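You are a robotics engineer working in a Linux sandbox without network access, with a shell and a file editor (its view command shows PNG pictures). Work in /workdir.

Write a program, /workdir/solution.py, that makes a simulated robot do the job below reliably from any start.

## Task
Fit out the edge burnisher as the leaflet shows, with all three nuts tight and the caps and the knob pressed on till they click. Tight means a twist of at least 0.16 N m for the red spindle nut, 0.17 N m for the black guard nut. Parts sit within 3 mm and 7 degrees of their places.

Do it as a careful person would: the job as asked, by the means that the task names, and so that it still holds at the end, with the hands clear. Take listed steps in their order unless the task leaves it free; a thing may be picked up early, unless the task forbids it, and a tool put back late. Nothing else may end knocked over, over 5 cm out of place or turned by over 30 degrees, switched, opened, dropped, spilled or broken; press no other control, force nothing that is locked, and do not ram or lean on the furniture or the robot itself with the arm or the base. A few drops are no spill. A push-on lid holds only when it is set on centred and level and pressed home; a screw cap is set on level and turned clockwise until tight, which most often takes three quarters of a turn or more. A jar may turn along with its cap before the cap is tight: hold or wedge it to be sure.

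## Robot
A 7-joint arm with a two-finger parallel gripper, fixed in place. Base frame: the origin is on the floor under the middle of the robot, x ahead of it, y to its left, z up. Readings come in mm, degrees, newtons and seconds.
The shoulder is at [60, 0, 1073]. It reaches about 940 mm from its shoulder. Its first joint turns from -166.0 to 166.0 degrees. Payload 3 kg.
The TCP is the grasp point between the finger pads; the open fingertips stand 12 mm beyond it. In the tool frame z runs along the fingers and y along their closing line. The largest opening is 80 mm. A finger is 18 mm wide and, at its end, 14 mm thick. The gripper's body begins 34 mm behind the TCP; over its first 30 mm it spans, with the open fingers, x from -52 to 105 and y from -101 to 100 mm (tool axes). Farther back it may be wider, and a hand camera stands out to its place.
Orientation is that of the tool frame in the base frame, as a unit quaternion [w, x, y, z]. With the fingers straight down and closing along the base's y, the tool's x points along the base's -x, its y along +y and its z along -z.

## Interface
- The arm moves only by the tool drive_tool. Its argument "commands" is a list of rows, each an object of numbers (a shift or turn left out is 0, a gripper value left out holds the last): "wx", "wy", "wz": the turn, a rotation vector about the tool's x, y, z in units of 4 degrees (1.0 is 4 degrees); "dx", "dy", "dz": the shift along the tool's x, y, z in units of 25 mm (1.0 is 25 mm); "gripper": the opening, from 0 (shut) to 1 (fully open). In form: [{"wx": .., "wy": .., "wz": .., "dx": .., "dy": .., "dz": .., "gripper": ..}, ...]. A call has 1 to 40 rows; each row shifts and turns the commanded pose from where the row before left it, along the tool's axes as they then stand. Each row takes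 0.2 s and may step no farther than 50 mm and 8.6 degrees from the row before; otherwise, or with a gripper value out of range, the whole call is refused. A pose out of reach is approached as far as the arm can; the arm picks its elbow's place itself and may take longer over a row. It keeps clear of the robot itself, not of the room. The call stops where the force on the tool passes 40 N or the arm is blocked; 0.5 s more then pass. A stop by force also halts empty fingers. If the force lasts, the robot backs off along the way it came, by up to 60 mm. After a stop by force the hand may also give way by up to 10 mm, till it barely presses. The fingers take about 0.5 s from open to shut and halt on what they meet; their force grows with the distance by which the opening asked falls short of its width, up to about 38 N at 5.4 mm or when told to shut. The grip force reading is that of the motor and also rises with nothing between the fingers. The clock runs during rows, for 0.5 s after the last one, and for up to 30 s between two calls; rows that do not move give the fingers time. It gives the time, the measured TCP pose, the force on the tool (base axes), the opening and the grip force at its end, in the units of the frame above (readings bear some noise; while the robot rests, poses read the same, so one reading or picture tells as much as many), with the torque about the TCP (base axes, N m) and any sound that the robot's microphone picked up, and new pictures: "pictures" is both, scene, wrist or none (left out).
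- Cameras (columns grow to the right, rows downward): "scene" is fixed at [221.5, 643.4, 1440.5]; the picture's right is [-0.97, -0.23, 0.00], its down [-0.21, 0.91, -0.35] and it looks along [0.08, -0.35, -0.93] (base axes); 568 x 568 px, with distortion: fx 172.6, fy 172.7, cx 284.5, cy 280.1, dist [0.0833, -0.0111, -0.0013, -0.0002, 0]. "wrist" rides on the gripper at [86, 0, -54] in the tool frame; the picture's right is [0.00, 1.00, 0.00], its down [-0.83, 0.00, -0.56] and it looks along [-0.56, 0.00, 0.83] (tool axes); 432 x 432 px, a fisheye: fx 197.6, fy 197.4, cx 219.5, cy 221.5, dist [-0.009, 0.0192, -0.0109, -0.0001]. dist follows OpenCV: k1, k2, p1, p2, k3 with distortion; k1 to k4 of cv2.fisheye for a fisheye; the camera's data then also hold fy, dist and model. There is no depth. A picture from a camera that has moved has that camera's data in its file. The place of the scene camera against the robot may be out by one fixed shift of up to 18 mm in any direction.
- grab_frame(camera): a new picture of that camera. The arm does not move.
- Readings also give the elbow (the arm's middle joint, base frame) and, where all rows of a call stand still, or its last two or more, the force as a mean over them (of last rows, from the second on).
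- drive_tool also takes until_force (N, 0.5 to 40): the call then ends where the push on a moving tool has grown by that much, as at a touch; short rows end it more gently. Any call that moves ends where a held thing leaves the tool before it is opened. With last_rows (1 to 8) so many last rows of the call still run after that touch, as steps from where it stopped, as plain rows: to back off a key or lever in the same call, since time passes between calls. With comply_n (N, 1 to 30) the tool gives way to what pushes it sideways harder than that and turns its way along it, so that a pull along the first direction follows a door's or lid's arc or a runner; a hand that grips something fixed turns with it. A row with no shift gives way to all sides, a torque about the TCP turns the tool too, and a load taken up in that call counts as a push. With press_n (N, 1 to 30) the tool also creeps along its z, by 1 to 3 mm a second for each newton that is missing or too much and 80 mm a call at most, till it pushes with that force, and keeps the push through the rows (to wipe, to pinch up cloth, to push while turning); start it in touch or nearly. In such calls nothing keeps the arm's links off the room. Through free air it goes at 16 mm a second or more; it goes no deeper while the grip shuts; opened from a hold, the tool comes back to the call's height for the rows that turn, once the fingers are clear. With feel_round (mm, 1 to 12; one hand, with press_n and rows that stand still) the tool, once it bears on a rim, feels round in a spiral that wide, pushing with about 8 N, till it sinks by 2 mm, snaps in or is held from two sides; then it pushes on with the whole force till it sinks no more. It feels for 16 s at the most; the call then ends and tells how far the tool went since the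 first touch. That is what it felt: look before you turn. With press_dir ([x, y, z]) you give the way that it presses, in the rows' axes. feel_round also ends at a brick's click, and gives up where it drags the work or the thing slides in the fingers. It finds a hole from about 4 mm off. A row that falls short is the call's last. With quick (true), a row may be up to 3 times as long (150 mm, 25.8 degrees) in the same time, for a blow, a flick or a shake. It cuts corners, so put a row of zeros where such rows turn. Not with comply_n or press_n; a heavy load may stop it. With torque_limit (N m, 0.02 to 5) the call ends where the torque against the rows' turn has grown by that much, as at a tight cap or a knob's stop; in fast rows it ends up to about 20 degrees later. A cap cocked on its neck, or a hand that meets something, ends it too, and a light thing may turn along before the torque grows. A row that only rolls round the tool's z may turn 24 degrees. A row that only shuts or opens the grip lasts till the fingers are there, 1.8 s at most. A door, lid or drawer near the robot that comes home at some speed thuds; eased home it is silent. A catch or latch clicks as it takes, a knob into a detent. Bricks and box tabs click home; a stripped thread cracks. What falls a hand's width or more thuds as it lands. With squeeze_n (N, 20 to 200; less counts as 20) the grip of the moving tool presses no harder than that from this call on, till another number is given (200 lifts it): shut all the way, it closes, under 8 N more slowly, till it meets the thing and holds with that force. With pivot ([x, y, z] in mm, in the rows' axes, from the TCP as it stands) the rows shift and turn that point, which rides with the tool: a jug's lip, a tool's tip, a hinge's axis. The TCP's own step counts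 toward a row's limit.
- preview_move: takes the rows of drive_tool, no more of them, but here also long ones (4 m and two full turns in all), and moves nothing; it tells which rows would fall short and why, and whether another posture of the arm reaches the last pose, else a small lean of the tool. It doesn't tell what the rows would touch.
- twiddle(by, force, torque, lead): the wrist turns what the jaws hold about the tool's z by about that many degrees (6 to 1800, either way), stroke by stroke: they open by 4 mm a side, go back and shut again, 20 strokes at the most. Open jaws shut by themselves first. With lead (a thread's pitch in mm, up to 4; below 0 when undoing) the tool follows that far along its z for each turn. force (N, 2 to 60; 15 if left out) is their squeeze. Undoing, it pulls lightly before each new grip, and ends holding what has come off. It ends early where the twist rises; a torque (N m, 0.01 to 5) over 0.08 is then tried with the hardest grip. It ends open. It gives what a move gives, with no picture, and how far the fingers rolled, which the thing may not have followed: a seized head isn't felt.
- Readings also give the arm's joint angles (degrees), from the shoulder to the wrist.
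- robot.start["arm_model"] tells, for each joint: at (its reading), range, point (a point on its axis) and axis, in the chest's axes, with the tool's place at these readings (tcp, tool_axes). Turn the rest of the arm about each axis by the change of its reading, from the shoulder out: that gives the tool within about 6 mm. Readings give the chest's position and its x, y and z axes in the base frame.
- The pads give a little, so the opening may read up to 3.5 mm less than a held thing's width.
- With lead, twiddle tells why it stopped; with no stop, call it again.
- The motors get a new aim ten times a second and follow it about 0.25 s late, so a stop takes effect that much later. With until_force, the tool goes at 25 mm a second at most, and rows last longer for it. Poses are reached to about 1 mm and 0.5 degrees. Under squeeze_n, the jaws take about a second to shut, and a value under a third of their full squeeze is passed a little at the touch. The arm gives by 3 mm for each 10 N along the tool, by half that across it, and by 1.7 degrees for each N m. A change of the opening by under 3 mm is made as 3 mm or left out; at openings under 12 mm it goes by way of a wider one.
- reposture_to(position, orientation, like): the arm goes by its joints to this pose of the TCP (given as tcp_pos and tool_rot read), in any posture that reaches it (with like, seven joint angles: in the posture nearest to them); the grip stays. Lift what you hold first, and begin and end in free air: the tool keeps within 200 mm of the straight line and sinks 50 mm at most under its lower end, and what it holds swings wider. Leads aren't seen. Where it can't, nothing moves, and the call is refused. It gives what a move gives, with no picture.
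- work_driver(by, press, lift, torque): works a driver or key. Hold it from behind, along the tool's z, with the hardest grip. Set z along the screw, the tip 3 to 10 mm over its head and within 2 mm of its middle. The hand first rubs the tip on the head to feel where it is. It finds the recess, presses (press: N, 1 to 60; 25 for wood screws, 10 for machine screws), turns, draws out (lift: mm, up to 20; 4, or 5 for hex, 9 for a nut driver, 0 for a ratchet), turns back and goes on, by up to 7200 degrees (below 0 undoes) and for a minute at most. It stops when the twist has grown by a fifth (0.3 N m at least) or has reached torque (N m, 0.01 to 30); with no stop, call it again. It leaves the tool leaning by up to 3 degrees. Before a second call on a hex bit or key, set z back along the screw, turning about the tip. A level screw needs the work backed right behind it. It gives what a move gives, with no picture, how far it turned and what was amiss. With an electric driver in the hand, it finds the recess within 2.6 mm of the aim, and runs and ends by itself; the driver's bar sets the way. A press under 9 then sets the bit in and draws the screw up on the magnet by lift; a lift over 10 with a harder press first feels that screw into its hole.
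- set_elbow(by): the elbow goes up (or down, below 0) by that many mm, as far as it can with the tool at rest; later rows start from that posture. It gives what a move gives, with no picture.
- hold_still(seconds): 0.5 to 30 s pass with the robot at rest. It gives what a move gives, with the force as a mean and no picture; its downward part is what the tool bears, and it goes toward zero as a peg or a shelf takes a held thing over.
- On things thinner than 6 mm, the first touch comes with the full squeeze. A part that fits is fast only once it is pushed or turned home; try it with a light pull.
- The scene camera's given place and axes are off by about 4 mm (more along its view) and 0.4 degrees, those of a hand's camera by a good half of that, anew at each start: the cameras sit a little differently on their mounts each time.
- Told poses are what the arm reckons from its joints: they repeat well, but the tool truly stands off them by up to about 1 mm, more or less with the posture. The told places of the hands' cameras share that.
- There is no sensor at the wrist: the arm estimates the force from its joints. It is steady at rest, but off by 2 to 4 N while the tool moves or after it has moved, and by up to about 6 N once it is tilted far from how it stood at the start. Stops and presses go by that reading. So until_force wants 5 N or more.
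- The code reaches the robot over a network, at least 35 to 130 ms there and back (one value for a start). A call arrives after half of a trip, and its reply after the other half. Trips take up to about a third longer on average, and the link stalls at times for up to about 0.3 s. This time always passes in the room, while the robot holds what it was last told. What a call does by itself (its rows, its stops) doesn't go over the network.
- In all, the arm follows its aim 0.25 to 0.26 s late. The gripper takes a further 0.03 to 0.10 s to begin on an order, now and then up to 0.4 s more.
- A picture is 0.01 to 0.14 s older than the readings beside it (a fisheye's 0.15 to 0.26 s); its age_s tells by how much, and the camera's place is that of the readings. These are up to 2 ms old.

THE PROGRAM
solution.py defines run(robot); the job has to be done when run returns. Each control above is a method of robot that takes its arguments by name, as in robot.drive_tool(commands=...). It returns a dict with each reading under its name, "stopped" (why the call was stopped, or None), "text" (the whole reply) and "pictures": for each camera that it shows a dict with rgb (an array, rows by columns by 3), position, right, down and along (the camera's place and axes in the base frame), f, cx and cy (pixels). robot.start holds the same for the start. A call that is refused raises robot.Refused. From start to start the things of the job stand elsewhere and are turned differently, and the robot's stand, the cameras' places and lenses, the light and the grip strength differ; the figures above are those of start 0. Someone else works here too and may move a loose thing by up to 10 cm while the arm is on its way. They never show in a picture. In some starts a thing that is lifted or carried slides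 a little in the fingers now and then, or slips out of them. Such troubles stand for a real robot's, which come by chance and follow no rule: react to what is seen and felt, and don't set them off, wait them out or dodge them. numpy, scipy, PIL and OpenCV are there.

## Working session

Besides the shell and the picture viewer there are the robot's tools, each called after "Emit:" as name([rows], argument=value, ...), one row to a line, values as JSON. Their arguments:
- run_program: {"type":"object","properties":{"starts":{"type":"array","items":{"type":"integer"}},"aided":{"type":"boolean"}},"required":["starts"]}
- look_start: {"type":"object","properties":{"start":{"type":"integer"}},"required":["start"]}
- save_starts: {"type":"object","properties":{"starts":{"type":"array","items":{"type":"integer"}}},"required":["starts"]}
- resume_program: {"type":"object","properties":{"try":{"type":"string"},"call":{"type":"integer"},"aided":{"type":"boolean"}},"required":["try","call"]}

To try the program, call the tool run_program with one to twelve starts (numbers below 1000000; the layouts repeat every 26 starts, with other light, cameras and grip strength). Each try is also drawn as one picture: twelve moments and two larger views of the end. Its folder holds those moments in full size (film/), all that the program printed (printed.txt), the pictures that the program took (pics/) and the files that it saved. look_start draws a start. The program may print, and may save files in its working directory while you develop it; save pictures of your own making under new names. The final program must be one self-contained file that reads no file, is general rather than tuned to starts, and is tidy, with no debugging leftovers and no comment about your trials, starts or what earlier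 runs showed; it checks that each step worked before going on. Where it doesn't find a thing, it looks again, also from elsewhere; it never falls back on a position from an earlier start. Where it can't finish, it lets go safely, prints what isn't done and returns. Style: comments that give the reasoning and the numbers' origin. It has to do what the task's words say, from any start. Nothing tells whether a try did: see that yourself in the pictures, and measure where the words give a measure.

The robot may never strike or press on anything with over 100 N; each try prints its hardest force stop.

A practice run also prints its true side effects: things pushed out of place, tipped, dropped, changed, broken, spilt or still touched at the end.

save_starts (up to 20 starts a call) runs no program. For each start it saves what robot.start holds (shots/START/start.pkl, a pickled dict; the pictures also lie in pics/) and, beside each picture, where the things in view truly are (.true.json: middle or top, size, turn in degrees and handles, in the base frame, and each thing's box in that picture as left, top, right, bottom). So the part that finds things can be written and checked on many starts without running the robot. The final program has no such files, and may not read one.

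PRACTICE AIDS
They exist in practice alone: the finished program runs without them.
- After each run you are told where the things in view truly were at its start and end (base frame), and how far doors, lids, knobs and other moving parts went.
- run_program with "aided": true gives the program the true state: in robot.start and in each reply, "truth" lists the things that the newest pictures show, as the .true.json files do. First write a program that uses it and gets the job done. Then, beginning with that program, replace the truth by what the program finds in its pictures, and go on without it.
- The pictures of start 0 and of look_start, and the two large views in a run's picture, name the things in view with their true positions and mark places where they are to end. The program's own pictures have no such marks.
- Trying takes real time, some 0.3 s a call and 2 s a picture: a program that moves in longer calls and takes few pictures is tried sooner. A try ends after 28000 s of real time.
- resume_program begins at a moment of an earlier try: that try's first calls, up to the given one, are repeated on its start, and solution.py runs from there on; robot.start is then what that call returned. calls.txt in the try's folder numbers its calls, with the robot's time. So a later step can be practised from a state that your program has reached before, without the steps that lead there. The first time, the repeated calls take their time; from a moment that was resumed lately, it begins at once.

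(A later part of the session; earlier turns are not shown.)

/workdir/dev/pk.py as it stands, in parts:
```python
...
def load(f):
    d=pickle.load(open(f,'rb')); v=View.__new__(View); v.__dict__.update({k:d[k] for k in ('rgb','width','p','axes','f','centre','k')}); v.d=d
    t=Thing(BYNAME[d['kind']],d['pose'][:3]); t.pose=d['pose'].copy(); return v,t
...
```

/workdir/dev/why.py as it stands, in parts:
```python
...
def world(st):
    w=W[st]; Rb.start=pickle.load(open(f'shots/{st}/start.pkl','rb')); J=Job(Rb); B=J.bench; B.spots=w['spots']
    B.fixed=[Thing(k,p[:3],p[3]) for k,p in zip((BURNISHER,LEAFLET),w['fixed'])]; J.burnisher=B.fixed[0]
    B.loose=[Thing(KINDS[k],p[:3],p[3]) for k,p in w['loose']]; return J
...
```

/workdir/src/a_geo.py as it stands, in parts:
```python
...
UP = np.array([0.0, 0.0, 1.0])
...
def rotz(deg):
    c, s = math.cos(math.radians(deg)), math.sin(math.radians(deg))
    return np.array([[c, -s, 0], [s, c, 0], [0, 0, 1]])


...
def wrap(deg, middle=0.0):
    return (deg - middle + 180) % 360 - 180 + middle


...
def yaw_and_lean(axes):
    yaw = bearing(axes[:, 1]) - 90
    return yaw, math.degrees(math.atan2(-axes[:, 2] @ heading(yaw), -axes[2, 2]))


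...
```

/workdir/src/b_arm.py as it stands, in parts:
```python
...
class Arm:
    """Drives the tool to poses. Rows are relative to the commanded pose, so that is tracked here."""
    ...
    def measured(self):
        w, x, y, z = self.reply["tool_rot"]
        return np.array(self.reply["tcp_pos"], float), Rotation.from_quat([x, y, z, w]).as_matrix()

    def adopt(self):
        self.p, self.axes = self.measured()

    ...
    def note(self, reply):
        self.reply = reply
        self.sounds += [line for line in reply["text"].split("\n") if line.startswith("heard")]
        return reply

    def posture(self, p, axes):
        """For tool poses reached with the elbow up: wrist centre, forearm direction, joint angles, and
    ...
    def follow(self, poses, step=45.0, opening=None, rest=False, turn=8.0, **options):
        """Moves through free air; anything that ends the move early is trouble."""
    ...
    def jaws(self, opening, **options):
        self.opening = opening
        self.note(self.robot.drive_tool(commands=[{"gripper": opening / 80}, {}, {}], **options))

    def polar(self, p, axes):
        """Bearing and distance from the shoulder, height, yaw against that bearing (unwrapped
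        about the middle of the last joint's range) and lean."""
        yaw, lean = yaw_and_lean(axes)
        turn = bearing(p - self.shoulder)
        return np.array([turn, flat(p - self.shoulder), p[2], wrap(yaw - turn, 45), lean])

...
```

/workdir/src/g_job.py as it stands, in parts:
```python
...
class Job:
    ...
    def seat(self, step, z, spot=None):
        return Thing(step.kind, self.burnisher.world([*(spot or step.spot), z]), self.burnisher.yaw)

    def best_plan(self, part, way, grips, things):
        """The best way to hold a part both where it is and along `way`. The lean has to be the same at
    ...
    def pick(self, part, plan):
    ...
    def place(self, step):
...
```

Emit:
resume_program(try="027_start6", call=60)

```text
start 6: the program ran to its end; ended at 757 s after 361 calls; force stops 0; side effects: none; picture: runs/029_start6/film.png
truly, at the start (base frame, mm): steel drive collar middle [99.0, 670.0, 745.0], turned -86.0 degrees; white felt wheel middle [-29.0, 820.0, 748.0], turned 83.0 degrees; brass wheel spacer middle [226.0, 662.0, 745.0], turned -144.0 degrees; dark wide-groove wheel middle [83.0, 510.0, 751.0], turned -134.0 degrees; pale three-groove wheel middle [267.0, 793.0, 751.0], turned 17.0 degrees; black top flange middle [191.0, 483.0, 744.0], turned -96.0 degrees; grey dust pan middle [173.0, 851.0, 757.0], turned -33.0 degrees; yellow guard middle [474.0, 604.0, 786.0], turned -51.0 degrees; steel guide axle middle [417.0, 265.0, 773.0], turned 79.0 degrees; white guide spool middle [244.0, 411.0, 756.0], turned 24.0 degrees; steel guide axle middle [713.0, 514.0, 773.0], turned -33.0 degrees; white guide spool middle [496.0, 137.0, 756.0], turned -41.0 degrees; brass wax socket middle [401.0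, 155.0, 758.0], turned 85.0 degrees; orange wax stick middle [649.0, 357.0, 766.0], turned 174.0 degrees; red spindle nut middle [295.0, 715.0, 747.0], turned 12.0 degrees; blue axle cap middle [579.0, -1.0, 746.0], turned -176.0 degrees
truly, at the end (base frame, mm): steel drive collar middle [99.0, 670.0, 745.0], turned -86.0 degrees; white felt wheel middle [-29.0, 820.0, 748.0], turned 83.0 degrees; brass wheel spacer middle [226.0, 662.0, 745.0], turned -144.0 degrees; dark wide-groove wheel middle [83.0, 510.0, 751.0], turned -134.0 degrees; pale three-groove wheel middle [267.0, 793.0, 751.0], turned 17.0 degrees; black top flange middle [191.0, 483.0, 744.0], turned -96.0 degrees; grey dust pan middle [173.0, 851.0, 757.0], turned -33.0 degrees; yellow guard middle [474.0, 604.0, 786.0], turned -51.0 degrees; white guide spool middle [270.0, 461.0, 756.0], turned 165.0 degrees; steel guide axle middle [713.0, 514.0, 773.0], turned -33.0 degrees; white guide spool middle [496.0, 137.0, 756.0], turned -41.0 degrees; brass wax socket middle [401.0, 155.0, 758.0], turned 85.0 degrees; orange wax stick middle [649.0, 357.0, 766.0], turned 174.0 degrees; red spindle nut middle [295.0, 715.0, 747.0], turned 12.0 degrees; blue axle cap middle [579.0, -1.0, 746.0], turned -176.0 degrees; black guard nut middle [565.0, 480.0, 747.0], turned 143.0 degrees
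first None 25.3
fast [] 1.37 0.0 23.4 [242.8, 411.7, 766.3]
step [] 2.64 0.0 22.4 [243.1, 412.3, 766.2]
```

```bash
cd /workdir && cat > solution.py <<'E'
import numpy as np, time
def run(robot):
    W=29.0
    modes={'step':[{"gripper":(W+4)/80},{},{"gripper":(W+1)/80},{},{"gripper":(W-2)/80},{},{"gripper":0},{},{}],
           'ramp':[{"gripper":(W+9-3*i)/80} for i in range(6)]+[{"gripper":0},{},{}],
           'fast':[{"gripper":0},{},{}]}
    rng=np.random.default_rng(0); out={k:[] for k in modes}; ws=[]
    r=robot.drive_tool(commands=modes['step']); print('first',r['stopped'],r['gripper_width'])
    for i in range(60):
        for j,(name,rows) in enumerate(modes.items()):
            if j==0: m=rng.uniform(1,2.6)
            d=(-1)**(i*3+j)*m
            a=robot.drive_tool(commands=[{"gripper":(W+12)/80},{},{"dy":d/25},{}])
            r=robot.drive_tool(commands=rows); ws.append(r['gripper_width'])
            if r['stopped']: out[name].append((round(d,1),r['stopped'][15:17],r['stopped'].split('limit at')[-1][:5]))
    print(out,np.round(ws[::20]),r['grasp_force'],r['tcp_pos'])
E
```

```text
(no output)
```

Emit:
resume_program(try="027_start14", call=82)

```text
start 14: the program ran to its end; ended at 833 s after 361 calls; force stops 0; side effects: eb nut is still touched; picture: runs/030_start14/film.png
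truly, at the start (base frame, mm): steel drive collar middle [350.0, 266.0, 745.0], turned 180.0 degrees; white felt wheel middle [422.0, 483.0, 748.0], turned -167.0 degrees; brass wheel spacer middle [540.0, 627.0, 745.0], turned 150.0 degrees; dark wide-groove wheel middle [407.0, 398.0, 751.0], turned 88.0 degrees; pale three-groove wheel middle [393.0, 601.0, 751.0], turned 10.0 degrees; black top flange middle [599.0, 586.0, 744.0], turned 30.0 degrees; grey dust pan middle [414.0, 781.0, 757.0], turned -119.0 degrees; yellow guard middle [659.0, -104.0, 786.0], turned 57.0 degrees; steel guide axle middle [666.0, 233.0, 773.0], turned 114.0 degrees; white guide spool middle [467.0, -28.0, 756.0], turned 18.0 degrees; steel guide axle middle [382.0, 199.0, 773.0], turned 154.0 degrees; white guide spool middle [531.0, -61.0, 756.0], turned 138.0 degrees; brass wax socket middle [685.0, 113.0, 758.0], turned -85.0 degrees; orange wax stick middle [417.0, -61.0, 766.0], turned 29.0 degrees; red spindle nut middle [409.0, 317.0, 747.0], turned -159.0 degrees; blue axle cap middle [598.0, 62.0, 746.0], turned -25.0 degrees
truly, at the end (base frame, mm): steel drive collar middle [350.0, 266.0, 745.0], turned 180.0 degrees; white felt wheel middle [422.0, 483.0, 748.0], turned -167.0 degrees; brass wheel spacer middle [540.0, 627.0, 745.0], turned 150.0 degrees; dark wide-groove wheel middle [470.0, -151.0, 751.0], turned 68.0 degrees; pale three-groove wheel middle [393.0, 601.0, 751.0], turned 10.0 degrees; black top flange middle [599.0, 586.0, 744.0], turned 30.0 degrees; grey dust pan middle [414.0, 781.0, 757.0], turned -119.0 degrees; yellow guard middle [659.0, -104.0, 786.0], turned 57.0 degrees; steel guide axle middle [666.0, 233.0, 773.0], turned 114.0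 degrees; steel guide axle middle [382.0, 199.0, 773.0], turned 154.0 degrees; white guide spool middle [531.0, -61.0, 756.0], turned 138.0 degrees; brass wax socket middle [685.0, 113.0, 758.0], turned -85.0 degrees; red spindle nut middle [408.0, 320.0, 748.0], turned -145.0 degrees; blue axle cap middle [598.0, 62.0, 746.0], turned -25.0 degrees; black guard nut middle [718.0, 299.0, 747.0], turned -28.0 degrees; grey speed knob middle [429.0, 213.0, 748.0], turned -10.0 degrees
first None 29.2
{'step': [], 'ramp': [], 'fast': []} [29. 28. 28. 28. 28. 28. 28. 28. 28.] 30.1 [406.8, 321.1, 755.6]
```

```bash
cd /workdir && sed -n '/== guard nut/,/TROUBLE/p' runs/027_start6/log.txt | cut -c1-150 | head -20; sed -n '337,350p' runs/027_start6/calls.txt; python3 - <<'E'
import pickle,glob
d=pickle.load(open('/workdir/shots/6/start.pkl','rb')); print(d['arm_model'])
E
```

```text
658 c314  == guard nut
666 c319 p051 look guard nut share 0.90 colour 0.37 moved [-1.45 0.18 0 0 0 0]
670 c323 p052 near 0.76 0.15
675 c326 p053 grip 0.63 z 740.39 w 24.00 lean 25 score 18.50 18.50
682 c330 p054 check 0.63  moved [-0.01 0.4 0.01 0 -0.02 -0.03] w 24.00
682 c330  deck [0.29 0.38 0.22] -0.05
689 c336  aim [0.11 0.18 20.98]
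691 c337  down False [0.18 -0.03 10.58] F [0.2 -2.3 3.1]
693 c339  stroke 110 [30.11 30]
1053 c487  twists 11.00 0.08 [0.05 0.06 -0.03 0 0.05 0 -0.1 0.1]
1055 c488  TROUBLE guard nut: the guard nut does not come tight at [438.57 485.35 846.57] [-79.91 29.99] [28 29.4 24.2 121.9 45.3 16.9 85.4]
1055 c488  == guard nut
1057 c490  stroke 110 [30.11 30]
1217 c556  twists 4.58 0.04 [0.1 0.16 0.18 0.17 0.21 0.21 0.16 0.26]
1218 c558 p055 height 0.00 0.54 1.02
1218 c558  == guard nut
1223 c561 p056 look guard nut share 0.93 colour 0.21 moved [0.1 -0.73 0 0 0 0]
1228 c565 p057 near 0.72 0.20
1233 c568 p058 grip 0.59 z 740.32 w 24.00 lean 35 score 17.85 18.50
1241 c572 p059 check 0.39  moved [0.37 0.34 0.19 0 -0.02 0.08] w 24.00
337 690.7 s drive_tool
338 692.0 s drive_tool
339 693.2 s drive_tool
340 697.7 s drive_tool
341 699.5 s drive_tool
342 699.5 s grab_frame
343 702.7 s drive_tool
344 703.6 s drive_tool
345 705.0 s drive_tool
346 708.5 s drive_tool
347 710.2 s drive_tool
348 713.8 s drive_tool
349 715.2 s drive_tool
350 718.5 s drive_tool
{'at': [49.68, -5.53, 0.33, 127.45, 0.19, 58.04, 49.97], 'range': [[-164.0, 164.0], [-99.0, 99.0], [-164.0, 164.0], [6.0, 174.0], [-164.0, 164.0], [-33.0, 179.0], [-209.0, 119.0]], 'point': [[60.0, 0.0, 0.0], [60.0, 0.0, 0.0], [40.3, -23.2, 314.5], [93.1, 39.7, 322.5], [330.6, 322.8, 189.5], [330.6, 322.8, 189.5], [387.2, 390.3, 82.5]], 'axis': [[0.0, 0.0, 1.0], [-0.7624, 0.6471, 0.0], [-0.0623, -0.0734, 0.9954], [-0.7662, 0.6427, -0.0006], [0.5457, 0.6501, -0.5288], [-0.765, 0.644, 0.0023], [-0.0013, 0.002, -1.0]], 'slides': [False, False, False, False, False, False, False], 'tcp': [387.0, 390.5, -17.5], 'tool_axes': [[-1.0, 0.001, 0.0013], [0.001, 1.0, 0.002], [-0.0013, 0.002, -1.0]]}
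```

```bash
cd /workdir && cat src/a_geo.py src/b_arm.py src/c_view.py > solution.py && cat >> solution.py <<'E'

import pickle
def run(robot):
    robot.start['arm_model']={'point':[[60,0,0]]}
    arm=Arm(robot); p=arm.p-0.5*UP; ax=arm.axes; arm.opening=36
    f=open('log.txt','w')
    for i in range(34):
        arm.follow([(p + 0.5 * UP, ax)], rest=True)
        r=robot.grab_frame(camera='wrist')
        t=[(t['centre'],t.get('yaw')) for t in r['truth'] if 'guard nut' in t['name'] and abs(t['centre'][2]-815)<15]
        T0=arm.reply['wrist_torque'][2]
        arm.jaws(0, squeeze_n=36); T1=arm.reply['wrist_torque'][2]; w=arm.width
        arm.follow([(p, rotz(-110) @ ax)])
        T2=arm.reply['wrist_torque'][2]; F=arm.reply['contact_force']; w2=arm.width
        arm.jaws(33); T3=arm.reply['wrist_torque'][2]
        print(i,len(r['truth']),t,T0,T1,T2,T3,'tw',round(T2-T3,2),w,w2,F,arm.reply['contact_force'],file=f,flush=True)
E
```

```text
(no output)
```

Emit:
resume_program(try="027_start6", call=343, aided=true)

```text
start 6: the program ran to its end; ended at 1032 s after 170 calls; force stops 0; side effects: none; picture: runs/031_start6/film.png
truly, at the start (base frame, mm): steel drive collar middle [99.0, 670.0, 745.0], turned -86.0 degrees; white felt wheel middle [-29.0, 820.0, 748.0], turned 83.0 degrees; brass wheel spacer middle [226.0, 662.0, 745.0], turned -144.0 degrees; dark wide-groove wheel middle [83.0, 510.0, 751.0], turned -134.0 degrees; pale three-groove wheel middle [267.0, 793.0, 751.0], turned 17.0 degrees; black top flange middle [191.0, 483.0, 744.0], turned -96.0 degrees; grey dust pan middle [173.0, 851.0, 757.0], turned -33.0 degrees; yellow guard middle [474.0, 604.0, 786.0], turned -51.0 degrees; steel guide axle middle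 [417.0, 265.0, 773.0], turned 79.0 degrees; white guide spool middle [244.0, 411.0, 756.0], turned 24.0 degrees; steel guide axle middle [713.0, 514.0, 773.0], turned -33.0 degrees; white guide spool middle [496.0, 137.0, 756.0], turned -41.0 degrees; brass wax socket middle [401.0, 155.0, 758.0], turned 85.0 degrees; orange wax stick middle [649.0, 357.0, 766.0], turned 174.0 degrees; red spindle nut middle [295.0, 715.0, 747.0], turned 12.0 degrees; blue axle cap middle [579.0, -1.0, 746.0], turned -176.0 degrees
truly, at the end (base frame, mm): white felt wheel middle [355.0, 497.0, 818.0], turned -70.0 degrees; dark wide-groove wheel middle [356.0, 497.0, 847.0], turned -164.0 degrees; pale three-groove wheel middle [356.0, 497.0, 869.0], turned -103.0 degrees; black top flange middle [356.0, 497.0, 884.0], turned 164.0 degrees; grey dust pan middle [322.0, 465.0, 765.0], turned -45.0 degrees; yellow guard middle [391.0, 533.0, 846.0], turned -45.0 degrees; steel guide axle middle [417.0, 265.0, 773.0], turned 79.0 degrees; white guide spool middle [28.0, 595.0, 756.0], turned 102.0 degrees; steel guide axle middle [713.0, 514.0, 773.0], turned -33.0 degrees; white guide spool middle [496.0, 137.0, 756.0], turned -41.0 degrees; brass wax socket middle [401.0, 155.0, 758.0], turned 85.0 degrees; red spindle nut middle [356.0, 497.0, 897.0], turned -14.0 degrees; blue axle cap middle [579.0, -1.0, 746.0], turned -176.0 degrees; black guard nut middle [565.0, 480.0, 747.0], turned 143.0 degrees; black guard nut middle [439.0, 484.0, 811.0], turned 106.0 degrees; grey speed knob middle [340.0, 312.0, 748.0], turned -153.0 degrees
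```

```bash
cd /workdir && cat runs/031_start6/log.txt | cut -c1-170
```

```text
0 16 [] -0.25 -0.24 0.03 -0.06 tw 0.09 24.2 24.2 [0.5, -2.7, -0.5] [1.1, -2.6, -0.9]
1 16 [] -0.16 -0.18 0.02 -0.04 tw 0.06 23.8 23.8 [2.2, 1.2, -0.8] [1.7, -0.8, -0.8]
2 16 [] -0.23 -0.23 0.01 0.05 tw -0.04 24.0 24.0 [1.1, -0.8, -0.3] [0.6, -1.1, 0.0]
3 16 [] -0.2 -0.2 -0.08 0.0 tw -0.08 24.2 24.2 [1.4, 0.9, -1.2] [1.1, -0.9, -1.1]
4 16 [] -0.01 0.0 -0.11 -0.03 tw -0.08 23.8 23.8 [1.3, -0.3, -0.7] [0.6, -1.0, -0.2]
5 16 [] -0.28 -0.29 0.01 -0.14 tw 0.15 24.2 24.2 [2.5, 0.1, 0.7] [0.8, -2.5, -0.1]
6 16 [] -0.08 -0.13 -0.17 -0.06 tw -0.11 24.2 24.2 [2.8, -0.2, -1.5] [0.7, -0.6, -1.4]
7 16 [] -0.23 -0.26 -0.04 -0.1 tw 0.06 23.8 23.8 [4.0, -0.3, -0.3] [1.6, -2.6, -1.7]
8 16 [] -0.24 -0.3 -0.13 -0.05 tw -0.08 24.2 24.2 [3.3, 1.5, -1.3] [0.8, -1.4, -0.5]
9 16 [] -0.25 -0.21 -0.18 -0.08 tw -0.1 24.2 24.2 [1.1, 0.1, -0.7] [1.3, -0.5, -0.3]
10 16 [] -0.18 -0.18 0.05 0.03 tw 0.02 23.8 23.8 [3.9, 1.0, -0.4] [0.9, -0.9, -0.6]
11 16 [] -0.18 -0.18 -0.16 -0.17 tw 0.01 24.2 24.2 [3.8, 2.4, 0.3] [0.6, -0.9, 0.4]
12 16 [] -0.15 -0.13 -0.19 -0.05 tw -0.14 24.2 24.2 [3.2, 1.7, -0.8] [1.1, -1.1, -1.4]
13 16 [] -0.26 -0.33 0.14 0.15 tw -0.01 23.8 23.8 [3.7, 0.4, -1.5] [0.5, -2.7, -1.5]
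14 16 [] -0.13 -0.18 0.05 0.06 tw -0.01 24.0 24.0 [4.1, -0.2, 0.6] [1.6, -3.1, 0.0]
15 16 [] -0.24 -0.25 -0.03 -0.04 tw 0.01 24.2 24.2 [2.7, 2.2, -1.9] [0.7, -1.2, -1.8]
16 16 [] -0.09 -0.07 -0.01 0.02 tw -0.03 23.8 23.8 [2.4, 0.9, -1.0] [1.4, -0.4, -1.0]
17 16 [] -0.13 -0.12 0.1 -0.02 tw 0.12 24.0 23.8 [3.0, 1.1, -0.4] [1.5, -1.0, -1.3]
18 16 [] -0.14 -0.12 -0.01 0.0 tw -0.01 24.2 24.2 [3.8, 0.2, -0.4] [0.3, -2.7, -0.6]
19 16 [] -0.28 -0.32 -0.02 -0.02 tw 0.0 24.0 23.8 [2.5, -1.1, -1.1] [1.3, -1.9, -0.9]
20 16 [] 0.02 0.08 -0.03 0.08 tw -0.11 24.0 23.8 [2.1, -1.3, -0.4] [1.3, -0.3, -0.5]
21 16 [] -0.33 -0.34 -0.2 0.01 tw -0.21 24.0 23.8 [1.7, 0.6, -1.4] [0.5, -1.0, -1.1]
22 16 [] -0.19 -0.22 -0.12 -0.1 tw -0.02 23.8 23.8 [1.1, -5.4, -1.2] [0.3, -1.8, -1.7]
23 16 [] -0.28 -0.36 -0.19 0.0 tw -0.19 23.8 23.8 [1.7, 0.9, -0.7] [0.9, -0.6, -0.5]
24 16 [] -0.23 -0.17 -0.12 0.0 tw -0.12 23.8 23.8 [3.2, -1.5, -0.4] [1.8, -2.3, -0.7]
25 16 [] -0.26 -0.14 0.06 0.1 tw -0.04 23.8 24.0 [3.0, -1.2, -0.9] [0.3, -1.8, -1.0]
26 16 [] -0.31 -0.19 0.03 -0.01 tw 0.04 23.8 24.0 [3.1, 0.2, -1.6] [0.2, -1.5, -1.4]
27 16 [] -0.11 -0.03 0.03 -0.02 tw 0.05 23.8 24.0 [1.6, -1.4, -1.0] [1.0, -1.3, -0.3]
28 16 [] -0.04 -0.02 0.08 0.07 tw 0.01 23.8 24.0 [1.1, 0.0, -1.1] [0.9, -1.0, -0.8]
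29 16 [] -0.28 -0.35 -0.36 -0.07 tw -0.29 23.8 24.0 [1.6, -3.3, -0.5] [1.4, -1.3, -0.9]
30 16 [] -0.06 -0.21 -0.12 0.01 tw -0.13 23.8 24.0 [4.5, 0.5, -0.4] [1.0, -1.3, -1.0]
31 16 [] -0.2 -0.2 0.0 -0.02 tw 0.02 23.8 24.0 [1.6, -4.8, -0.7] [0.8, -1.9, -0.5]
32 16 [] -0.09 -0.18 -0.22 -0.16 tw -0.06 23.8 24.2 [1.8, 0.0, -1.4] [0.6, -1.6, -1.2]
33 16 [] -0.19 -0.21 -0.06 -0.1 tw 0.04 23.5 24.0 [4.0, 1.5, -0.6] [1.0, -1.0, 0.0]
```

```bash
cd /workdir && cat src/a_geo.py src/b_arm.py src/c_view.py > solution.py && cat >> solution.py <<'E'

import pickle
def run(robot):
    robot.start['arm_model']={'point':[[60,0,0]]}
    arm=Arm(robot); p=arm.p-0.5*UP; ax=arm.axes; arm.opening=36
    f=open('log.txt','w')
    def yaw(): return -wrap(yaw_and_lean(arm.measured()[1])[0]-yaw_and_lean(ax)[0])
    for i in range(36):
        o=[]
        arm.follow([(p + 0.5 * UP, ax),(p,rotz(-6)@ax)], rest=True); a=6
        for L in (0.17,0.25,0.35):
            arm.jaws(0, squeeze_n=36); T1=arm.reply['wrist_torque'][2]; y0=yaw()
            rows=arm.rows([(p,rotz(-a-6)@ax)],turn=1.01)
            r=arm.note(robot.drive_tool(commands=[x[0] for x in rows],torque_limit=L))
            if r['stopped']: arm.adopt()
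            else: arm.p,arm.axes=rows[-1][1:]
            T2=arm.reply['wrist_torque'][2]; y1=yaw()
            arm.jaws(33); T3=arm.reply['wrist_torque'][2]
            o.append(f"{'S' if r['stopped'] else '-'} {y1-y0:.1f} {T2-T1:5.2f} {T2-T3:5.2f} |")
            a+=10; arm.follow([(p,rotz(-a)@ax)])
        arm.jaws(0); arm.follow([(p, rotz(-120) @ ax)]); T2=arm.reply['wrist_torque'][2]; arm.jaws(33)
        print(i,*o,round(T2-arm.reply['wrist_torque'][2],2),file=f,flush=True)
E
```

```text
(no output)
```

Emit:
resume_program(try="027_start6", call=343)

```text
start 6: the program ran to its end; ended at 1619 s after 576 calls; force stops 2, the hardest at 40 N; side effects: none; picture: runs/032_start6/film.png
truly, at the start (base frame, mm): steel drive collar middle [99.0, 670.0, 745.0], turned -86.0 degrees; white felt wheel middle [-29.0, 820.0, 748.0], turned 83.0 degrees; brass wheel spacer middle [226.0, 662.0, 745.0], turned -144.0 degrees; dark wide-groove wheel middle [83.0, 510.0, 751.0], turned -134.0 degrees; pale three-groove wheel middle [267.0, 793.0, 751.0], turned 17.0 degrees; black top flange middle [191.0, 483.0, 744.0], turned -96.0 degrees; grey dust pan middle [173.0, 851.0, 757.0], turned -33.0 degrees; yellow guard middle [474.0, 604.0, 786.0], turned -51.0 degrees; steel guide axle middle [417.0, 265.0, 773.0], turned 79.0 degrees; white guide spool middle [244.0, 411.0, 756.0], turned 24.0 degrees; steel guide axle middle [713.0, 514.0, 773.0], turned -33.0 degrees; white guide spool middle [496.0, 137.0, 756.0], turned -41.0 degrees; brass wax socket middle [401.0, 155.0, 758.0], turned 85.0 degrees; orange wax stick middle [649.0, 357.0, 766.0], turned 174.0 degrees; red spindle nut middle [295.0, 715.0, 747.0], turned 12.0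 degrees; blue axle cap middle [579.0, -1.0, 746.0], turned -176.0 degrees
truly, at the end (base frame, mm): white felt wheel middle [356.0, 497.0, 818.0], turned -70.0 degrees; dark wide-groove wheel middle [356.0, 498.0, 847.0], turned -163.0 degrees; pale three-groove wheel middle [356.0, 498.0, 869.0], turned -113.0 degrees; black top flange middle [356.0, 497.0, 884.0], turned 157.0 degrees; grey dust pan middle [322.0, 465.0, 765.0], turned -45.0 degrees; yellow guard middle [391.0, 532.0, 846.0], turned -45.0 degrees; steel guide axle middle [417.0, 265.0, 773.0], turned 79.0 degrees; white guide spool middle [28.0, 595.0, 756.0], turned 102.0 degrees; steel guide axle middle [713.0, 514.0, 773.0], turned -33.0 degrees; white guide spool middle [496.0, 137.0, 756.0], turned -41.0 degrees; brass wax socket middle [401.0, 155.0, 758.0], turned 85.0 degrees; red spindle nut middle [356.0, 497.0, 897.0], turned -14.0 degrees; blue axle cap middle [579.0, -1.0, 746.0], turned -176.0 degrees; black guard nut middle [565.0, 480.0, 747.0], turned 143.0 degrees; black guard nut middle [439.0, 484.0, 811.0], turned 104.0 degrees; grey speed knob middle [340.0, 312.0, 748.0], turned -153.0 degrees
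```

```bash
cd /workdir && cat runs/032_start6/log.txt | cut -c1-170
```

```text
0 - 5.9 -0.05  0.02 | - 6.0  0.12  0.01 | - 6.1  0.04  0.01 | 0.73
1 - 5.7  0.02  0.00 | - 6.1  0.05  0.02 | - 5.9  0.01  0.01 | 1.08
2 - 6.0 -0.09  0.02 | S 3.9  0.29  0.00 | - 6.0 -0.09  0.05 | 1.17
3 - 5.7  0.02 -0.02 | - 6.0  0.21  0.02 | - 6.0 -0.01  0.02 | 1.01
4 - 5.8  0.10  0.03 | - 5.8 -0.08  0.02 | - 5.8  0.04  0.02 | 0.87
5 S 3.1  0.06  0.01 | - 5.9 -0.06 -0.01 | - 5.9  0.18  0.06 | 1.06
6 - 6.0  0.13  0.03 | - 6.4  0.07  0.02 | - 5.7  0.18  0.06 | 1.02
7 - 5.7 -0.08  0.05 | - 6.2  0.18  0.02 | - 6.0  0.13 -0.01 | 1.18
8 - 5.6 -0.09  0.01 | - 6.1  0.11 -0.02 | - 6.1 -0.08  0.01 | 0.97
9 - 6.3 -0.09  0.01 | - 6.1  0.05  0.07 | - 5.8  0.11  0.03 | 1.73
10 - 5.8  0.04 -0.06 | - 5.9  0.16  0.00 | - 6.3 -0.04  0.00 | 1.32
11 - 6.2  0.04 -0.02 | S 6.1  0.24  0.00 | - 6.1 -0.15  0.02 | 1.09
12 - 5.9  0.06  0.01 | - 6.1  0.04  0.00 | - 6.0  0.14  0.03 | 0.78
13 S 4.8  0.23  0.00 | - 5.7 -0.01  0.02 | - 6.3  0.03  0.01 | 0.48
14 - 6.0  0.06  0.01 | - 5.7 -0.15 -0.05 | - 6.1  0.16  0.01 | 1.75
15 S 3.4  0.14  0.02 | - 5.8 -0.02  0.01 | - 5.8 -0.12 -0.02 | 0.33
16 S 5.0  0.29 -0.01 | - 5.9 -0.15 -0.18 | - 5.8  0.02  0.06 | 1.65
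17 - 5.9 -0.15  0.00 | - 5.8  0.07  0.01 | - 5.8  0.03 -0.02 | 1.18
18 - 6.0 -0.02  0.01 | - 5.8 -0.10  0.00 | - 5.6  0.16  0.02 | 0.71
19 - 6.0  0.09  0.01 | S 4.1  0.22  0.02 | - 6.1 -0.09  0.08 | 1.39
20 - 6.2 -0.02  0.02 | - 5.9 -0.03 -0.02 | - 6.4  0.17  0.02 | 0.94
21 - 6.0 -0.09  0.03 | - 5.8 -0.19 -0.11 | - 5.9 -0.03  0.02 | 1.44
22 - 6.2 -0.04  0.02 | - 6.0 -0.10 -0.01 | - 6.1  0.00  0.02 | 0.88
23 S 0.5 -0.03 -0.06 | S 2.7  0.04  0.02 | - 5.4  0.04  0.15 | 0.94
24 S 0.2  0.05 -0.07 | - 5.5  0.07  0.20 | S 0.1 -0.12 -0.23 | 1.57
25 S 0.6 -0.06 -0.09 | - 5.6  0.26  0.15 | - 5.8 -0.04  0.27 | 1.04
26 S 0.0  0.05 -0.12 | - 5.8 -0.06  0.15 | S 1.6 -0.18 -0.01 | 0.66
27 S 1.4 -0.06  0.03 | S 4.7  0.21  0.04 | S 1.1 -0.04 -0.09 | 0.85
28 S 0.2 -0.03 -0.12 | - 6.1  0.13  0.08 | - 5.4  0.24  0.30 | 0.67
29 S 4.1  0.01  0.05 | - 5.8  0.02 -0.04 | S 1.1  0.07 -0.01 | 1.08
30 S 0.1 -0.10 -0.05 | - 6.0 -0.04 -0.03 | S 1.7 -0.22 -0.20 | 0.58
31 S 0.5 -0.25 -0.18 | - 5.7  0.09  0.06 | S 3.3  0.13 -0.04 | 1.31
32 S 0.0 -0.13 -0.09 | S 2.0 -0.14 -0.13 | S 4.7  0.24  0.00 | 1.15
33 S 0.3 -0.05  0.00 | - 5.8  0.00  0.03 | S 4.2 -0.31 -0.18 | 0.69
34 S 0.2  0.01  0.01 | - 5.8 -0.05  0.17 | S 2.6 -0.14 -0.26 | 1.09
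35 S 0.3 -0.13 -0.04 | S 5.3  0.19 -0.07 | S 2.6  0.34  0.10 | 1.2
```

```bash
cd /workdir && cat dev/scan.py | head -30; cat > dev/t11.py <<'E'
from why import *
J=world(11); B=J.bench; arm=J.arm
for st in STEPS[:17]: B.fixed.append(J.seat(st,st.home))
B.loose=[t for t in B.loose if t.kind in (KNOB,SOCKET,WAX,BLOCK)]
st=STEPS[17]; part=[t for t in B.loose if t.kind is KNOB][0]
plan=J.best_plan(part,J.way(st),KNOB.grips,B.things)
a,d=arm.polar(plan.pick.p,plan.pick.axes),arm.polar(plan.place.p,plan.place.axes); print(plan.lean,a.round(),d.round())
b, c = (np.r_[s[0], np.clip(s[1], 400, 700), s[2:]] for s in (a, d))
ps=arm.arc([np.r_[s[:2],915,s[3:]] for s in (a,b,c,d)])
for p,ax in ps[::2]:
    _,_,q,room=arm.posture(p,ax); print(arm.polar(p,ax).round(),q.round(),room.round())
print(arm.posture(plan.place.p,plan.place.axes)[2:])
E
dev/py dev/t11.py; dev/py dev/why.py 15:guard
```

```text
from det import *
FS=[f'runs/019_start{i}/survey.pkl' for i in (0,2,3,5,6,9)]+sorted(glob.glob('runs/020_start*/survey.pkl'))
NAME={v:k for k,v in KINDS.items()}
def job(f):
    d,V,x=calibrated(f); V=[v for v,e in zip(V,d['V']) if e['tag']!='low']; base=Thing(BURNISHER,x[:3],x[3]); t=time.time()
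    S=Survey(V,base); B=Bench(None); B.things=[base]; lf=S.leaflet(); B.things.append(lf); H=[]
    for g in S.guesses(set(KIT)|{BLOCK}):
        W=B.views_of(g,V)
        if not W: continue
        if g.off_colour(W)>2.5: continue
        p0=g.p.copy(); s=g.refit(W,4 if g.kind.round else 8)
        H.append(dict(k=NAME[g.kind],pose=g.pose,share=s,strong=g.off_colour(W),col=g.colour(W),moved=flat(g.p-p0),n=len(W)))
    return dict(f=f,T=truth(d['T']),H=H,t=time.time()-t,leaf=lf.pose,base=base.pose)
if __name__=='__main__':
    from multiprocessing import Pool
    cv2.setNumThreads(1); R=Pool(2).map(job,FS); pickle.dump(R,open('/tmp/H.pkl','wb'))
    for r in R: print(r['f'][5:17],round(r['t']),len(r['H']),len(r['T']),((r['leaf'][:3]-r['base'][:3])@rotz(r['base'][3])).round(),round(r['leaf'][3]-r['base'][3]))
45 [ 31. 867. 759. 214.  45.] [ 33. 622. 819. -38.  45.]
[ 31. 825. 915. 214.  45.] [30. 49.  0. 78. 61. 28. 96.] 17.0
[ 31. 742. 915. 214.  45.] [30. 35.  0. 99. 75. 24. 80.] 33.0
[ 31. 698. 915. 206.  45.] [ 33.  29.   0. 108.  90.  17.  72.] 40.0
[ 31. 693. 915. 190.  45.] [  21.   33.    0.  115.  -52.  -18. -144.] 5.0
[ 31. 688. 915. 175.  45.] [  36.   31.    0.  121.   24.  -18. -196.] 5.0
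[ 31. 683. 915. 159.  45.] [ 45.  37.   0. 103.  90. -24. 116.] -3.0
[ 31. 678. 915. 143.  45.] [ 32.  27.   0. 112. -84.  26. -68.] 49.0
[ 32. 673. 915. 127.  45.] [ 36.  28.   0. 110. -73.  39. -64.] 61.0
[ 32. 668. 915. 112.  45.] [ 40.  30.   0. 105. -61.  52. -60.] 66.0
[ 32. 664. 915.  96.  45.] [ 42.  34.   0.  97. -51.  65. -56.] 74.0
[ 32. 659. 915.  80.  45.] [ 43.  39.   0.  88. -42.  77. -52.] 83.0
[ 32. 654. 915.  64.  45.] [ 42.  45.   0.  76. -35.  89. -44.] 63.0
[ 32. 649. 915.  49.  45.] [ 41.  52.   0.  64. -27. 101. -36.] 34.0
[ 32. 644. 915.  33.  45.] [ 39.  59.   0.  50. -20. 112. -28.] 12.0
[ 32. 639. 915.  17.  45.] [ 36.  68.   0.  34. -11. 122. -16.] -1.0
[ 32. 634. 915.   1.  45.] [ 33.  71.   0.  27.  -0. 127.   0.] -3.0
[ 33. 629. 915. -14.  45.] [ 29.  62.   0.  45.   9. 118.  12.] 6.0
[ 33. 625. 915. -30.  45.] [ 26.  54.   0.  60.  18. 108.  24.] 27.0
[ 33. 622. 915. -38.  45.] [ 25.  50.   0.  67.  22. 103.  28.] 41.0
(array([25.71747455, 58.14691067,  0.        , 66.03841449, 21.22166383,
       96.03751405, 24.        ]), array(39.08994775))
15 guard r 877 local [279. 287. -60.] leaf [358.  48.   0.] yaw 283
   0 L0:-68,-72,40,50,6 L12:-29,-30,40,50,6 L-12:-29,-30,40,50,6 L25:3,7,40,50,6 L-25:4,10,40,50,6 L35:-5,-1,40,50,6 L45:-15,-17,41,50,6 L55:15,5,32,49,6
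   1 L0:-72,-77,35,50,6 L12:-64,-68,50,50,6 L-12:-64,-68,21,50,6 L25:-59,-60,38,50,6 L-25:-59,-60,8,50,6 L35:-57,-56,16,50,6 L45:-58,-53,-3,50,6 L55:-60,-51,-18,50,6
   2 L0:-74,-79,43,50,6 L12:-66,-70,50,50,3 L-12:-66,-70,30,50,3 L25:-60,-61,47,50,1 L-25:-60,-61,17,50,1 L35:-58,-56,24,50,0 L45:-58,-53,1,50,3 L55:-61,-52,-18,50,2
   3 L0:-70,-75,26,50,5 L12:-63,-66,50,50,5 L-12:-63,-66,13,50,5 L25:-58,-59,29,50,5 L-25:-58,-59,-1,50,5 L35:-57,-55,8,50,6 L45:-57,-53,-9,50,3 L55:-60,-52,-21,50,4
```

```bash
cd /workdir && grep -h -B5 -A4 " felt \[" runs/027_start16/log.txt | grep -v "look\|near\|NEW\|STOPPED" | cut -c1-330 | tail -32; echo; grep -h "down True" runs/027_start*/log.txt | awk '{print $5,$6,$7,$9,$10,$11}' | tr '\n' ';' | cut -c1-3000
```

```text
1428 c708 p069 height 0.00 0.46 0.67 ERR [-1.2 -0.9 0]
1428 c708  == guide axle
--
1551 c791  deck [-0.75 -0.2 0.22] 0.01
1555 c795  aim [0.01 0.1 50.64]
1556 c796  down True [0.24 0.24 49.15] F [-2 1.2 -1.5]
1556 c797  TEXT tcp_pos: [407.4, 446.2, 836.4] | contact_force: [-0.8, 0.8, 0.3] | mean force: [-1.11, -0.37, 5.44] | wrist_torque: [-0.12, 0.01, 0.18] | gripper_width: 24.3 | grasp_force: 32.3 | the tool went since the first touch: [-1.3, -0.4, 1.7] | stopped in row 10: it sank and bears again, or is held from two sides; the co
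1568 c797  felt [0.2 -0.7 11.45]
1569 c798  down True [0.27 -0.63 11.45] F [-1.5 0.5 -0.1]
1571 c801 p082 height 0.00 0.56 0.46 ERR [-1.2 0.1 -0.1]
1571 c801  == guide spool
--
1662 c860 p096 check 0.50  moved [-0.29 0.39 -0.36 0 -0.01 -0.04] w 15.00 ERR [-0.5 -1 0.9]
1662 c860  deck [0.05 -0.6 -0.41] 0.02
1670 c867  aim [-0.86 -0.22 50.67]
1671 c868  down True [-0.79 0.56 47.67] F [-2.4 -0.9 -1]
1671 c869  TEXT tcp_pos: [309.4, 552.0, 857.0] | contact_force: [-8.4, 3.2, 8.0] | mean force: [-2.25, -0.67, 7.17] | wrist_torque: [-0.64, 0.07, 0.03] | gripper_width: 15.0 | grasp_force: 32.1 | the tool went since the first touch: [5.2, -1.2, -4.3]
1688 c869  felt [4.15 4.09 42.96]
1689 c870  down False [3.86 4.26 42.26] F [-7.8 1.3 12.5]
1689 c871  heard: snap
1692 c871  press 20 855.30 ['heard: snap'] F [-9.1 -1.4 20]
1696 c875 p097 height 0.00 0.60 1.21 ERR [-1.2 0.2 -0.4]
--
1719 c889  deck [-0.33 -0.19 -1.17] -0.02
1724 c893  aim [0.16 0.13 14.66]
1725 c894  down True [1.22 0.62 10.06] F [-1.2 -0.7 -0.3]
1725 c895  TEXT tcp_pos: [476.9, 441.4, 817.4] | contact_force: [-3.0, -0.7, 2.4] | mean force: [-2.01, -2.79, 6.81] | wrist_torque: [0.13, 0.19, 0.13] | gripper_width: 27.1 | grasp_force: 32.4 | the tool went since the first touch: [0.5, -0.5, -6.8] | stopped in row 10: it sank and bears again, or is held from two sides; the co
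1729 c895  felt [1.8 0.49 3.26]
1731 c896  down True [1.87 0.56 3.26] F [-2.4 -1.8 0.7]
1731 c897  heard: snap
1733 c897  press 20 816.00 ['heard: snap'] F [-9.2 -8.8 20.5]
1737 c901 p102 height 0.00 0.20 0.35

[0.21 -0.09 87.35] [0.2 1.1 0.7];[0.15 -0.09 86.43] [-1.4 -0.2 2.3];[-0.16 -0.09 86.96] [-0.3 -0.1 1.6];[-0.05 0.13 87.18] [-1.3 -0.6 1.9];[0.12 -0.06 16.13] [-1 -0.4 2.5];[-0.2 0.42 -1.86] [-0.3 -0.4 3.1];[0.31 0.62 8.93] [-0.8 -0.7 3];[0.35 -0.72 87.75] [-3.8 0.1 0.1];[0.1 -0.07 86.4] [-0.6 -0.3 0.5];[-0.65 0.32 97.24] [1.1 0.4 0.3];[-0.18 -0.07 -1.88] [-0.9 -0.2 -0.4];[0.41 0.05 8.47] [-1 -1.3 1.1];[-0.45 -0.13 87.4] [-0.6 -0.5 -0.4];[0.32 0.21 87.87] [-1 -0.4 0.3];[-0.56 0.26 87.16] [-1.8 -1.2 0.2];[-0.34 -0.01 87.54] [0 -0.6 0];[-0.45 -0.79 86.48] [-2.5 0 0];[0.01 -0.51 98.04] [-2 -1.3 0.4];[-0.79 0.05 42.86] [-0.3 -0.8 0.5];[-0.08 0.15 43.14] [-1.2 -0.7 -0.3];[-0.61 0.36 0.72] [-1.6 -0.3 0.1];[0.16 -0.27 14.17] [-1.3 -0.4 -1.1];[0.23 -0.09 107.04] [1.6 2 0.2];[1.15 -0.98 87.54] [0.2 1.1 0.3];[0.82 -0.22 87.62] [0.7 -0.7 0.9];[-0.3 -0.04 86.85] [-0.3 1.1 0.3];[0.73 0.02 89.46] [0.8 1 -0.3];[0.59 -0.41 9.73] [-0.1 1.4 0.1];[0.28 0.36 11.21] [1.2 2.6 1.3];[0.26 0.37 9.11] [0.5 0.7 0.3];[0.09 0.62 41.72] [-0.1 0.9 0.9];[0.23 -0.14 1.72] [0 1.9 0.5];[0.02 -0.02 87.99] [-1.7 -0.4 -0.3];[0.48 0.31 88.22] [-2.3 1.8 -0.6];[0.42 -0.15 87.24] [-1.6 0.8 -1.5];[0.25 -0.16 87.06] [-1.4 -0.5 0.5];[-0.56 0.32 11.93] [-0.2 2.3 -0.1];[-0.57 0.21 12.23] [-2.2 -1.4 0.8];[0.21 0.93 -0.8] [-1.1 -1.1 1.4];[-0.05 0.37 -18.13] [-0.9 -0.5 2.2];[0.24 0.24 49.15] [-2 1.2 -1.5];[0.27 -0.63 11.45] [-1.5 0.5 -0.1];[-0.2 1.22 43.25] [-2.5 1.2 1.3];[-0.79 0.56 47.67] [-2.4 -0.9 -1];[1.22 0.62 10.06] [-1.2 -0.7 -0.3];[1.87 0.56 3.26] [-2.4 -1.8 0.7];[0.44 0.12 88.49] [0.2 0.2 1.9];[-0.13 0.05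 87.14] [-0.1 0.4 1.2];[-0.34 0.25 86.66] [0.6 -1 2];[-0.19 -0.12 86.34] [-0.1 -0.1 1.1];[-0.6 -0.21 97.25] [0.1 0.7 1.8];[0.2 -0.3 12.24] [1.9 -2 2.7];[-0.09 0.61 9.9] [2.2 -1.2 2];[-0.12 0.2 42.59] [0.4 0.3 1.6];[-0.31 0.72 42.15] [-1.5 0.8 1.5];[-0.05 0.07 87.47] [0 -0.3 0.9];[-0.07 -0.17 88.38] [-0.2 0.2 -0.5];[0.33 -0.33 87.8] [-0.2 -0.7 0.5];[0.24 0.19 88.06] [0 -0.5 0.3];[0.47 -0.03 87.7] [0.3 -0.4 0.7];[-0.6 0.04 96.88] [0 -0.1 0.2];[-0.17 0.28 10.53] [0.7 -1.6 0.6];[0.23 0.41 42.54] [1.2 0.6 1.6];[0.74 0.3 3.05] [2.7 -0.2 0.2];[0.04 -0.02 88.36] [0.7 -1.1 0.6];[0.59 0.34 87.83] [-0.9 -0.5 3.5];[0.02 -0.73 -18.1] [1.9 -1.3 1.1];[0.1 0.47 0.87] [0.2 -2 0.6];[-0.01 0.09 -15.93] [2 -0.8 0.6];[-0.19 -0.1 87.38] [1.3 0.2 -0.1];[-0.41 0.44 87.47] [1.5 0.7 -0.6];
```

```bash
cd /workdir && python3 - <<'E'
import glob,re,collections
R=collections.defaultdict(list); N=collections.defaultdict(list)
for f in sorted(glob.glob('runs/027_*/log.txt')):
    for l in open(f):
        t=l.split()
        if '==' in t: kind=' '.join(t[t.index('==')+1:])
        if 'height' in t: i=t.index('height'); R[kind].append(tuple(map(float,t[i+1:i+4])))
        if 'look' in t and 'share' in t: k2=' '.join(t[t.index('look')+1:t.index('share')]); s0=float(t[t.index('share')+1])
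        if 'near' in t: i=t.index('near'); N[k2].append((s0,float(t[i+1]),float(t[i+2])))
for k,v in R.items(): print(k.ljust(13),'rise',[r[0] for r in v if r[0]],'share',min(r[1] for r in v),max(r[1] for r in v),'col',min(r[2] for r in v),max(r[2] for r in v))
for k,v in N.items(): print(k.ljust(13),sorted(r[1] for r in v)[:4],'look',sorted(r[0] for r in v)[:3],'col',sorted(r[2] for r in v)[-3:])
E
grep -h "pushed" runs/027*/log.txt | awk '{print $4,$5}' | tr '\n' ';'; grep -h "deck" runs/027*/log.txt | grep -c "\[0 0 0\]"; grep -h -A1 "check" runs/027*/log.txt | grep -B1 "deck \[0 0 0\]" | grep check | awk '{print $(NF-4),$(NF-5)}' | sort | uniq -c
```

```text
dust pan      rise [] share 0.0 0.61 col 0.43 1.92
drive collar  rise [] share 0.31 0.59 col 0.3 0.57
felt wheel    rise [] share 0.68 0.76 col 0.81 1.09
spacer        rise [] share 0.43 0.7 col 0.32 0.83
dark wheel    rise [] share 0.5 0.63 col 0.64 1.13
pale wheel    rise [] share 0.34 0.7 col 0.13 0.72
top flange    rise [] share 0.47 0.66 col 0.83 1.14
spindle nut   rise [] share 0.49 0.68 col 0.25 1.66
guard         rise [] share 0.37 0.53 col 0.07 4.74
guard nut     rise [] share 0.26 0.71 col 0.16 1.09
guide axle    rise [] share 0.18 0.46 col 0.65 0.99
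guide spool   rise [] share 0.5 0.79 col 0.16 0.72
axle cap      rise [] share 0.44 0.73 col 0.39 1.21
speed knob    rise [] share 0.11 0.2 col 0.11 0.48
wax socket    rise [] share 0.36 0.51 col 1.32 1.68
wax stick     rise [] share 0.33 0.44 col 0.3 0.67
guide spool   [0.6, 0.63, 0.66, 0.67] look [0.68, 0.72, 0.72] col [0.53, 0.58, 0.67]
dark wheel    [0.46, 0.48, 0.49, 0.53] look [0.42, 0.47, 0.52] col [0.67, 0.97, 1.02]
speed knob    [0.18, 0.19, 0.2, 0.2] look [0.21, 0.22, 0.23] col [0.32, 0.37, 0.38]
dust pan      [0.4, 0.41, 0.51, 0.53] look [0.49, 0.51, 0.55] col [0.57, 0.62, 0.69]
drive collar  [0.01, 0.56, 0.56, 0.58] look [0.57, 0.62, 0.69] col [0.85, 1.07, 2.08]
felt wheel    [0.73, 0.77, 0.82, 0.82] look [0.89, 0.9, 0.91] col [0.44, 0.49, 0.55]
spacer        [0.0, 0.49, 0.5, 0.53] look [0.51, 0.54, 0.66] col [1.08, 1.46, 2.82]
pale wheel    [0.52, 0.58, 0.6, 0.64] look [0.63, 0.69, 0.72] col [0.37, 0.4, 0.4]
top flange    [0.47, 0.48, 0.48, 0.56] look [0.37, 0.46, 0.5] col [0.4, 0.45, 0.53]
spindle nut   [0.54, 0.56, 0.61, 0.61] look [0.67, 0.67, 0.68] col [0.54, 0.56, 0.6]
guard         [0.42, 0.54, 0.55, 0.55] look [0.57, 0.6, 0.6] col [0.7, 0.74, 0.86]
guard nut     [0.62, 0.63, 0.64, 0.64] look [0.62, 0.62, 0.66] col [0.31, 0.33, 0.36]
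guide axle    [0.28, 0.3, 0.3, 0.33] look [0.28, 0.31, 0.32] col [0.57, 0.58, 0.65]
axle cap      [0.54, 0.57, 0.58, 0.59] look [0.49, 0.57, 0.62] col [0.74, 0.76, 0.84]
wax socket    [0.02, 0.46, 0.49, 0.52] look [0.35, 0.5, 0.54] col [0.62, 0.72, 3.29]
wax stick     [0.47, 0.48, 0.49, 0.55] look [0.56, 0.61, 0.67] col [0.66, 0.69, 1.08]
True 23.26;True 24.51;True 20.84;True 24.29;True 24.64;True 24.21;True 21.84;True 23.31;True 24.16;8
      1 23.40 w
      5 23.50 w
      1 23.60 w
      1 23.80 w
```

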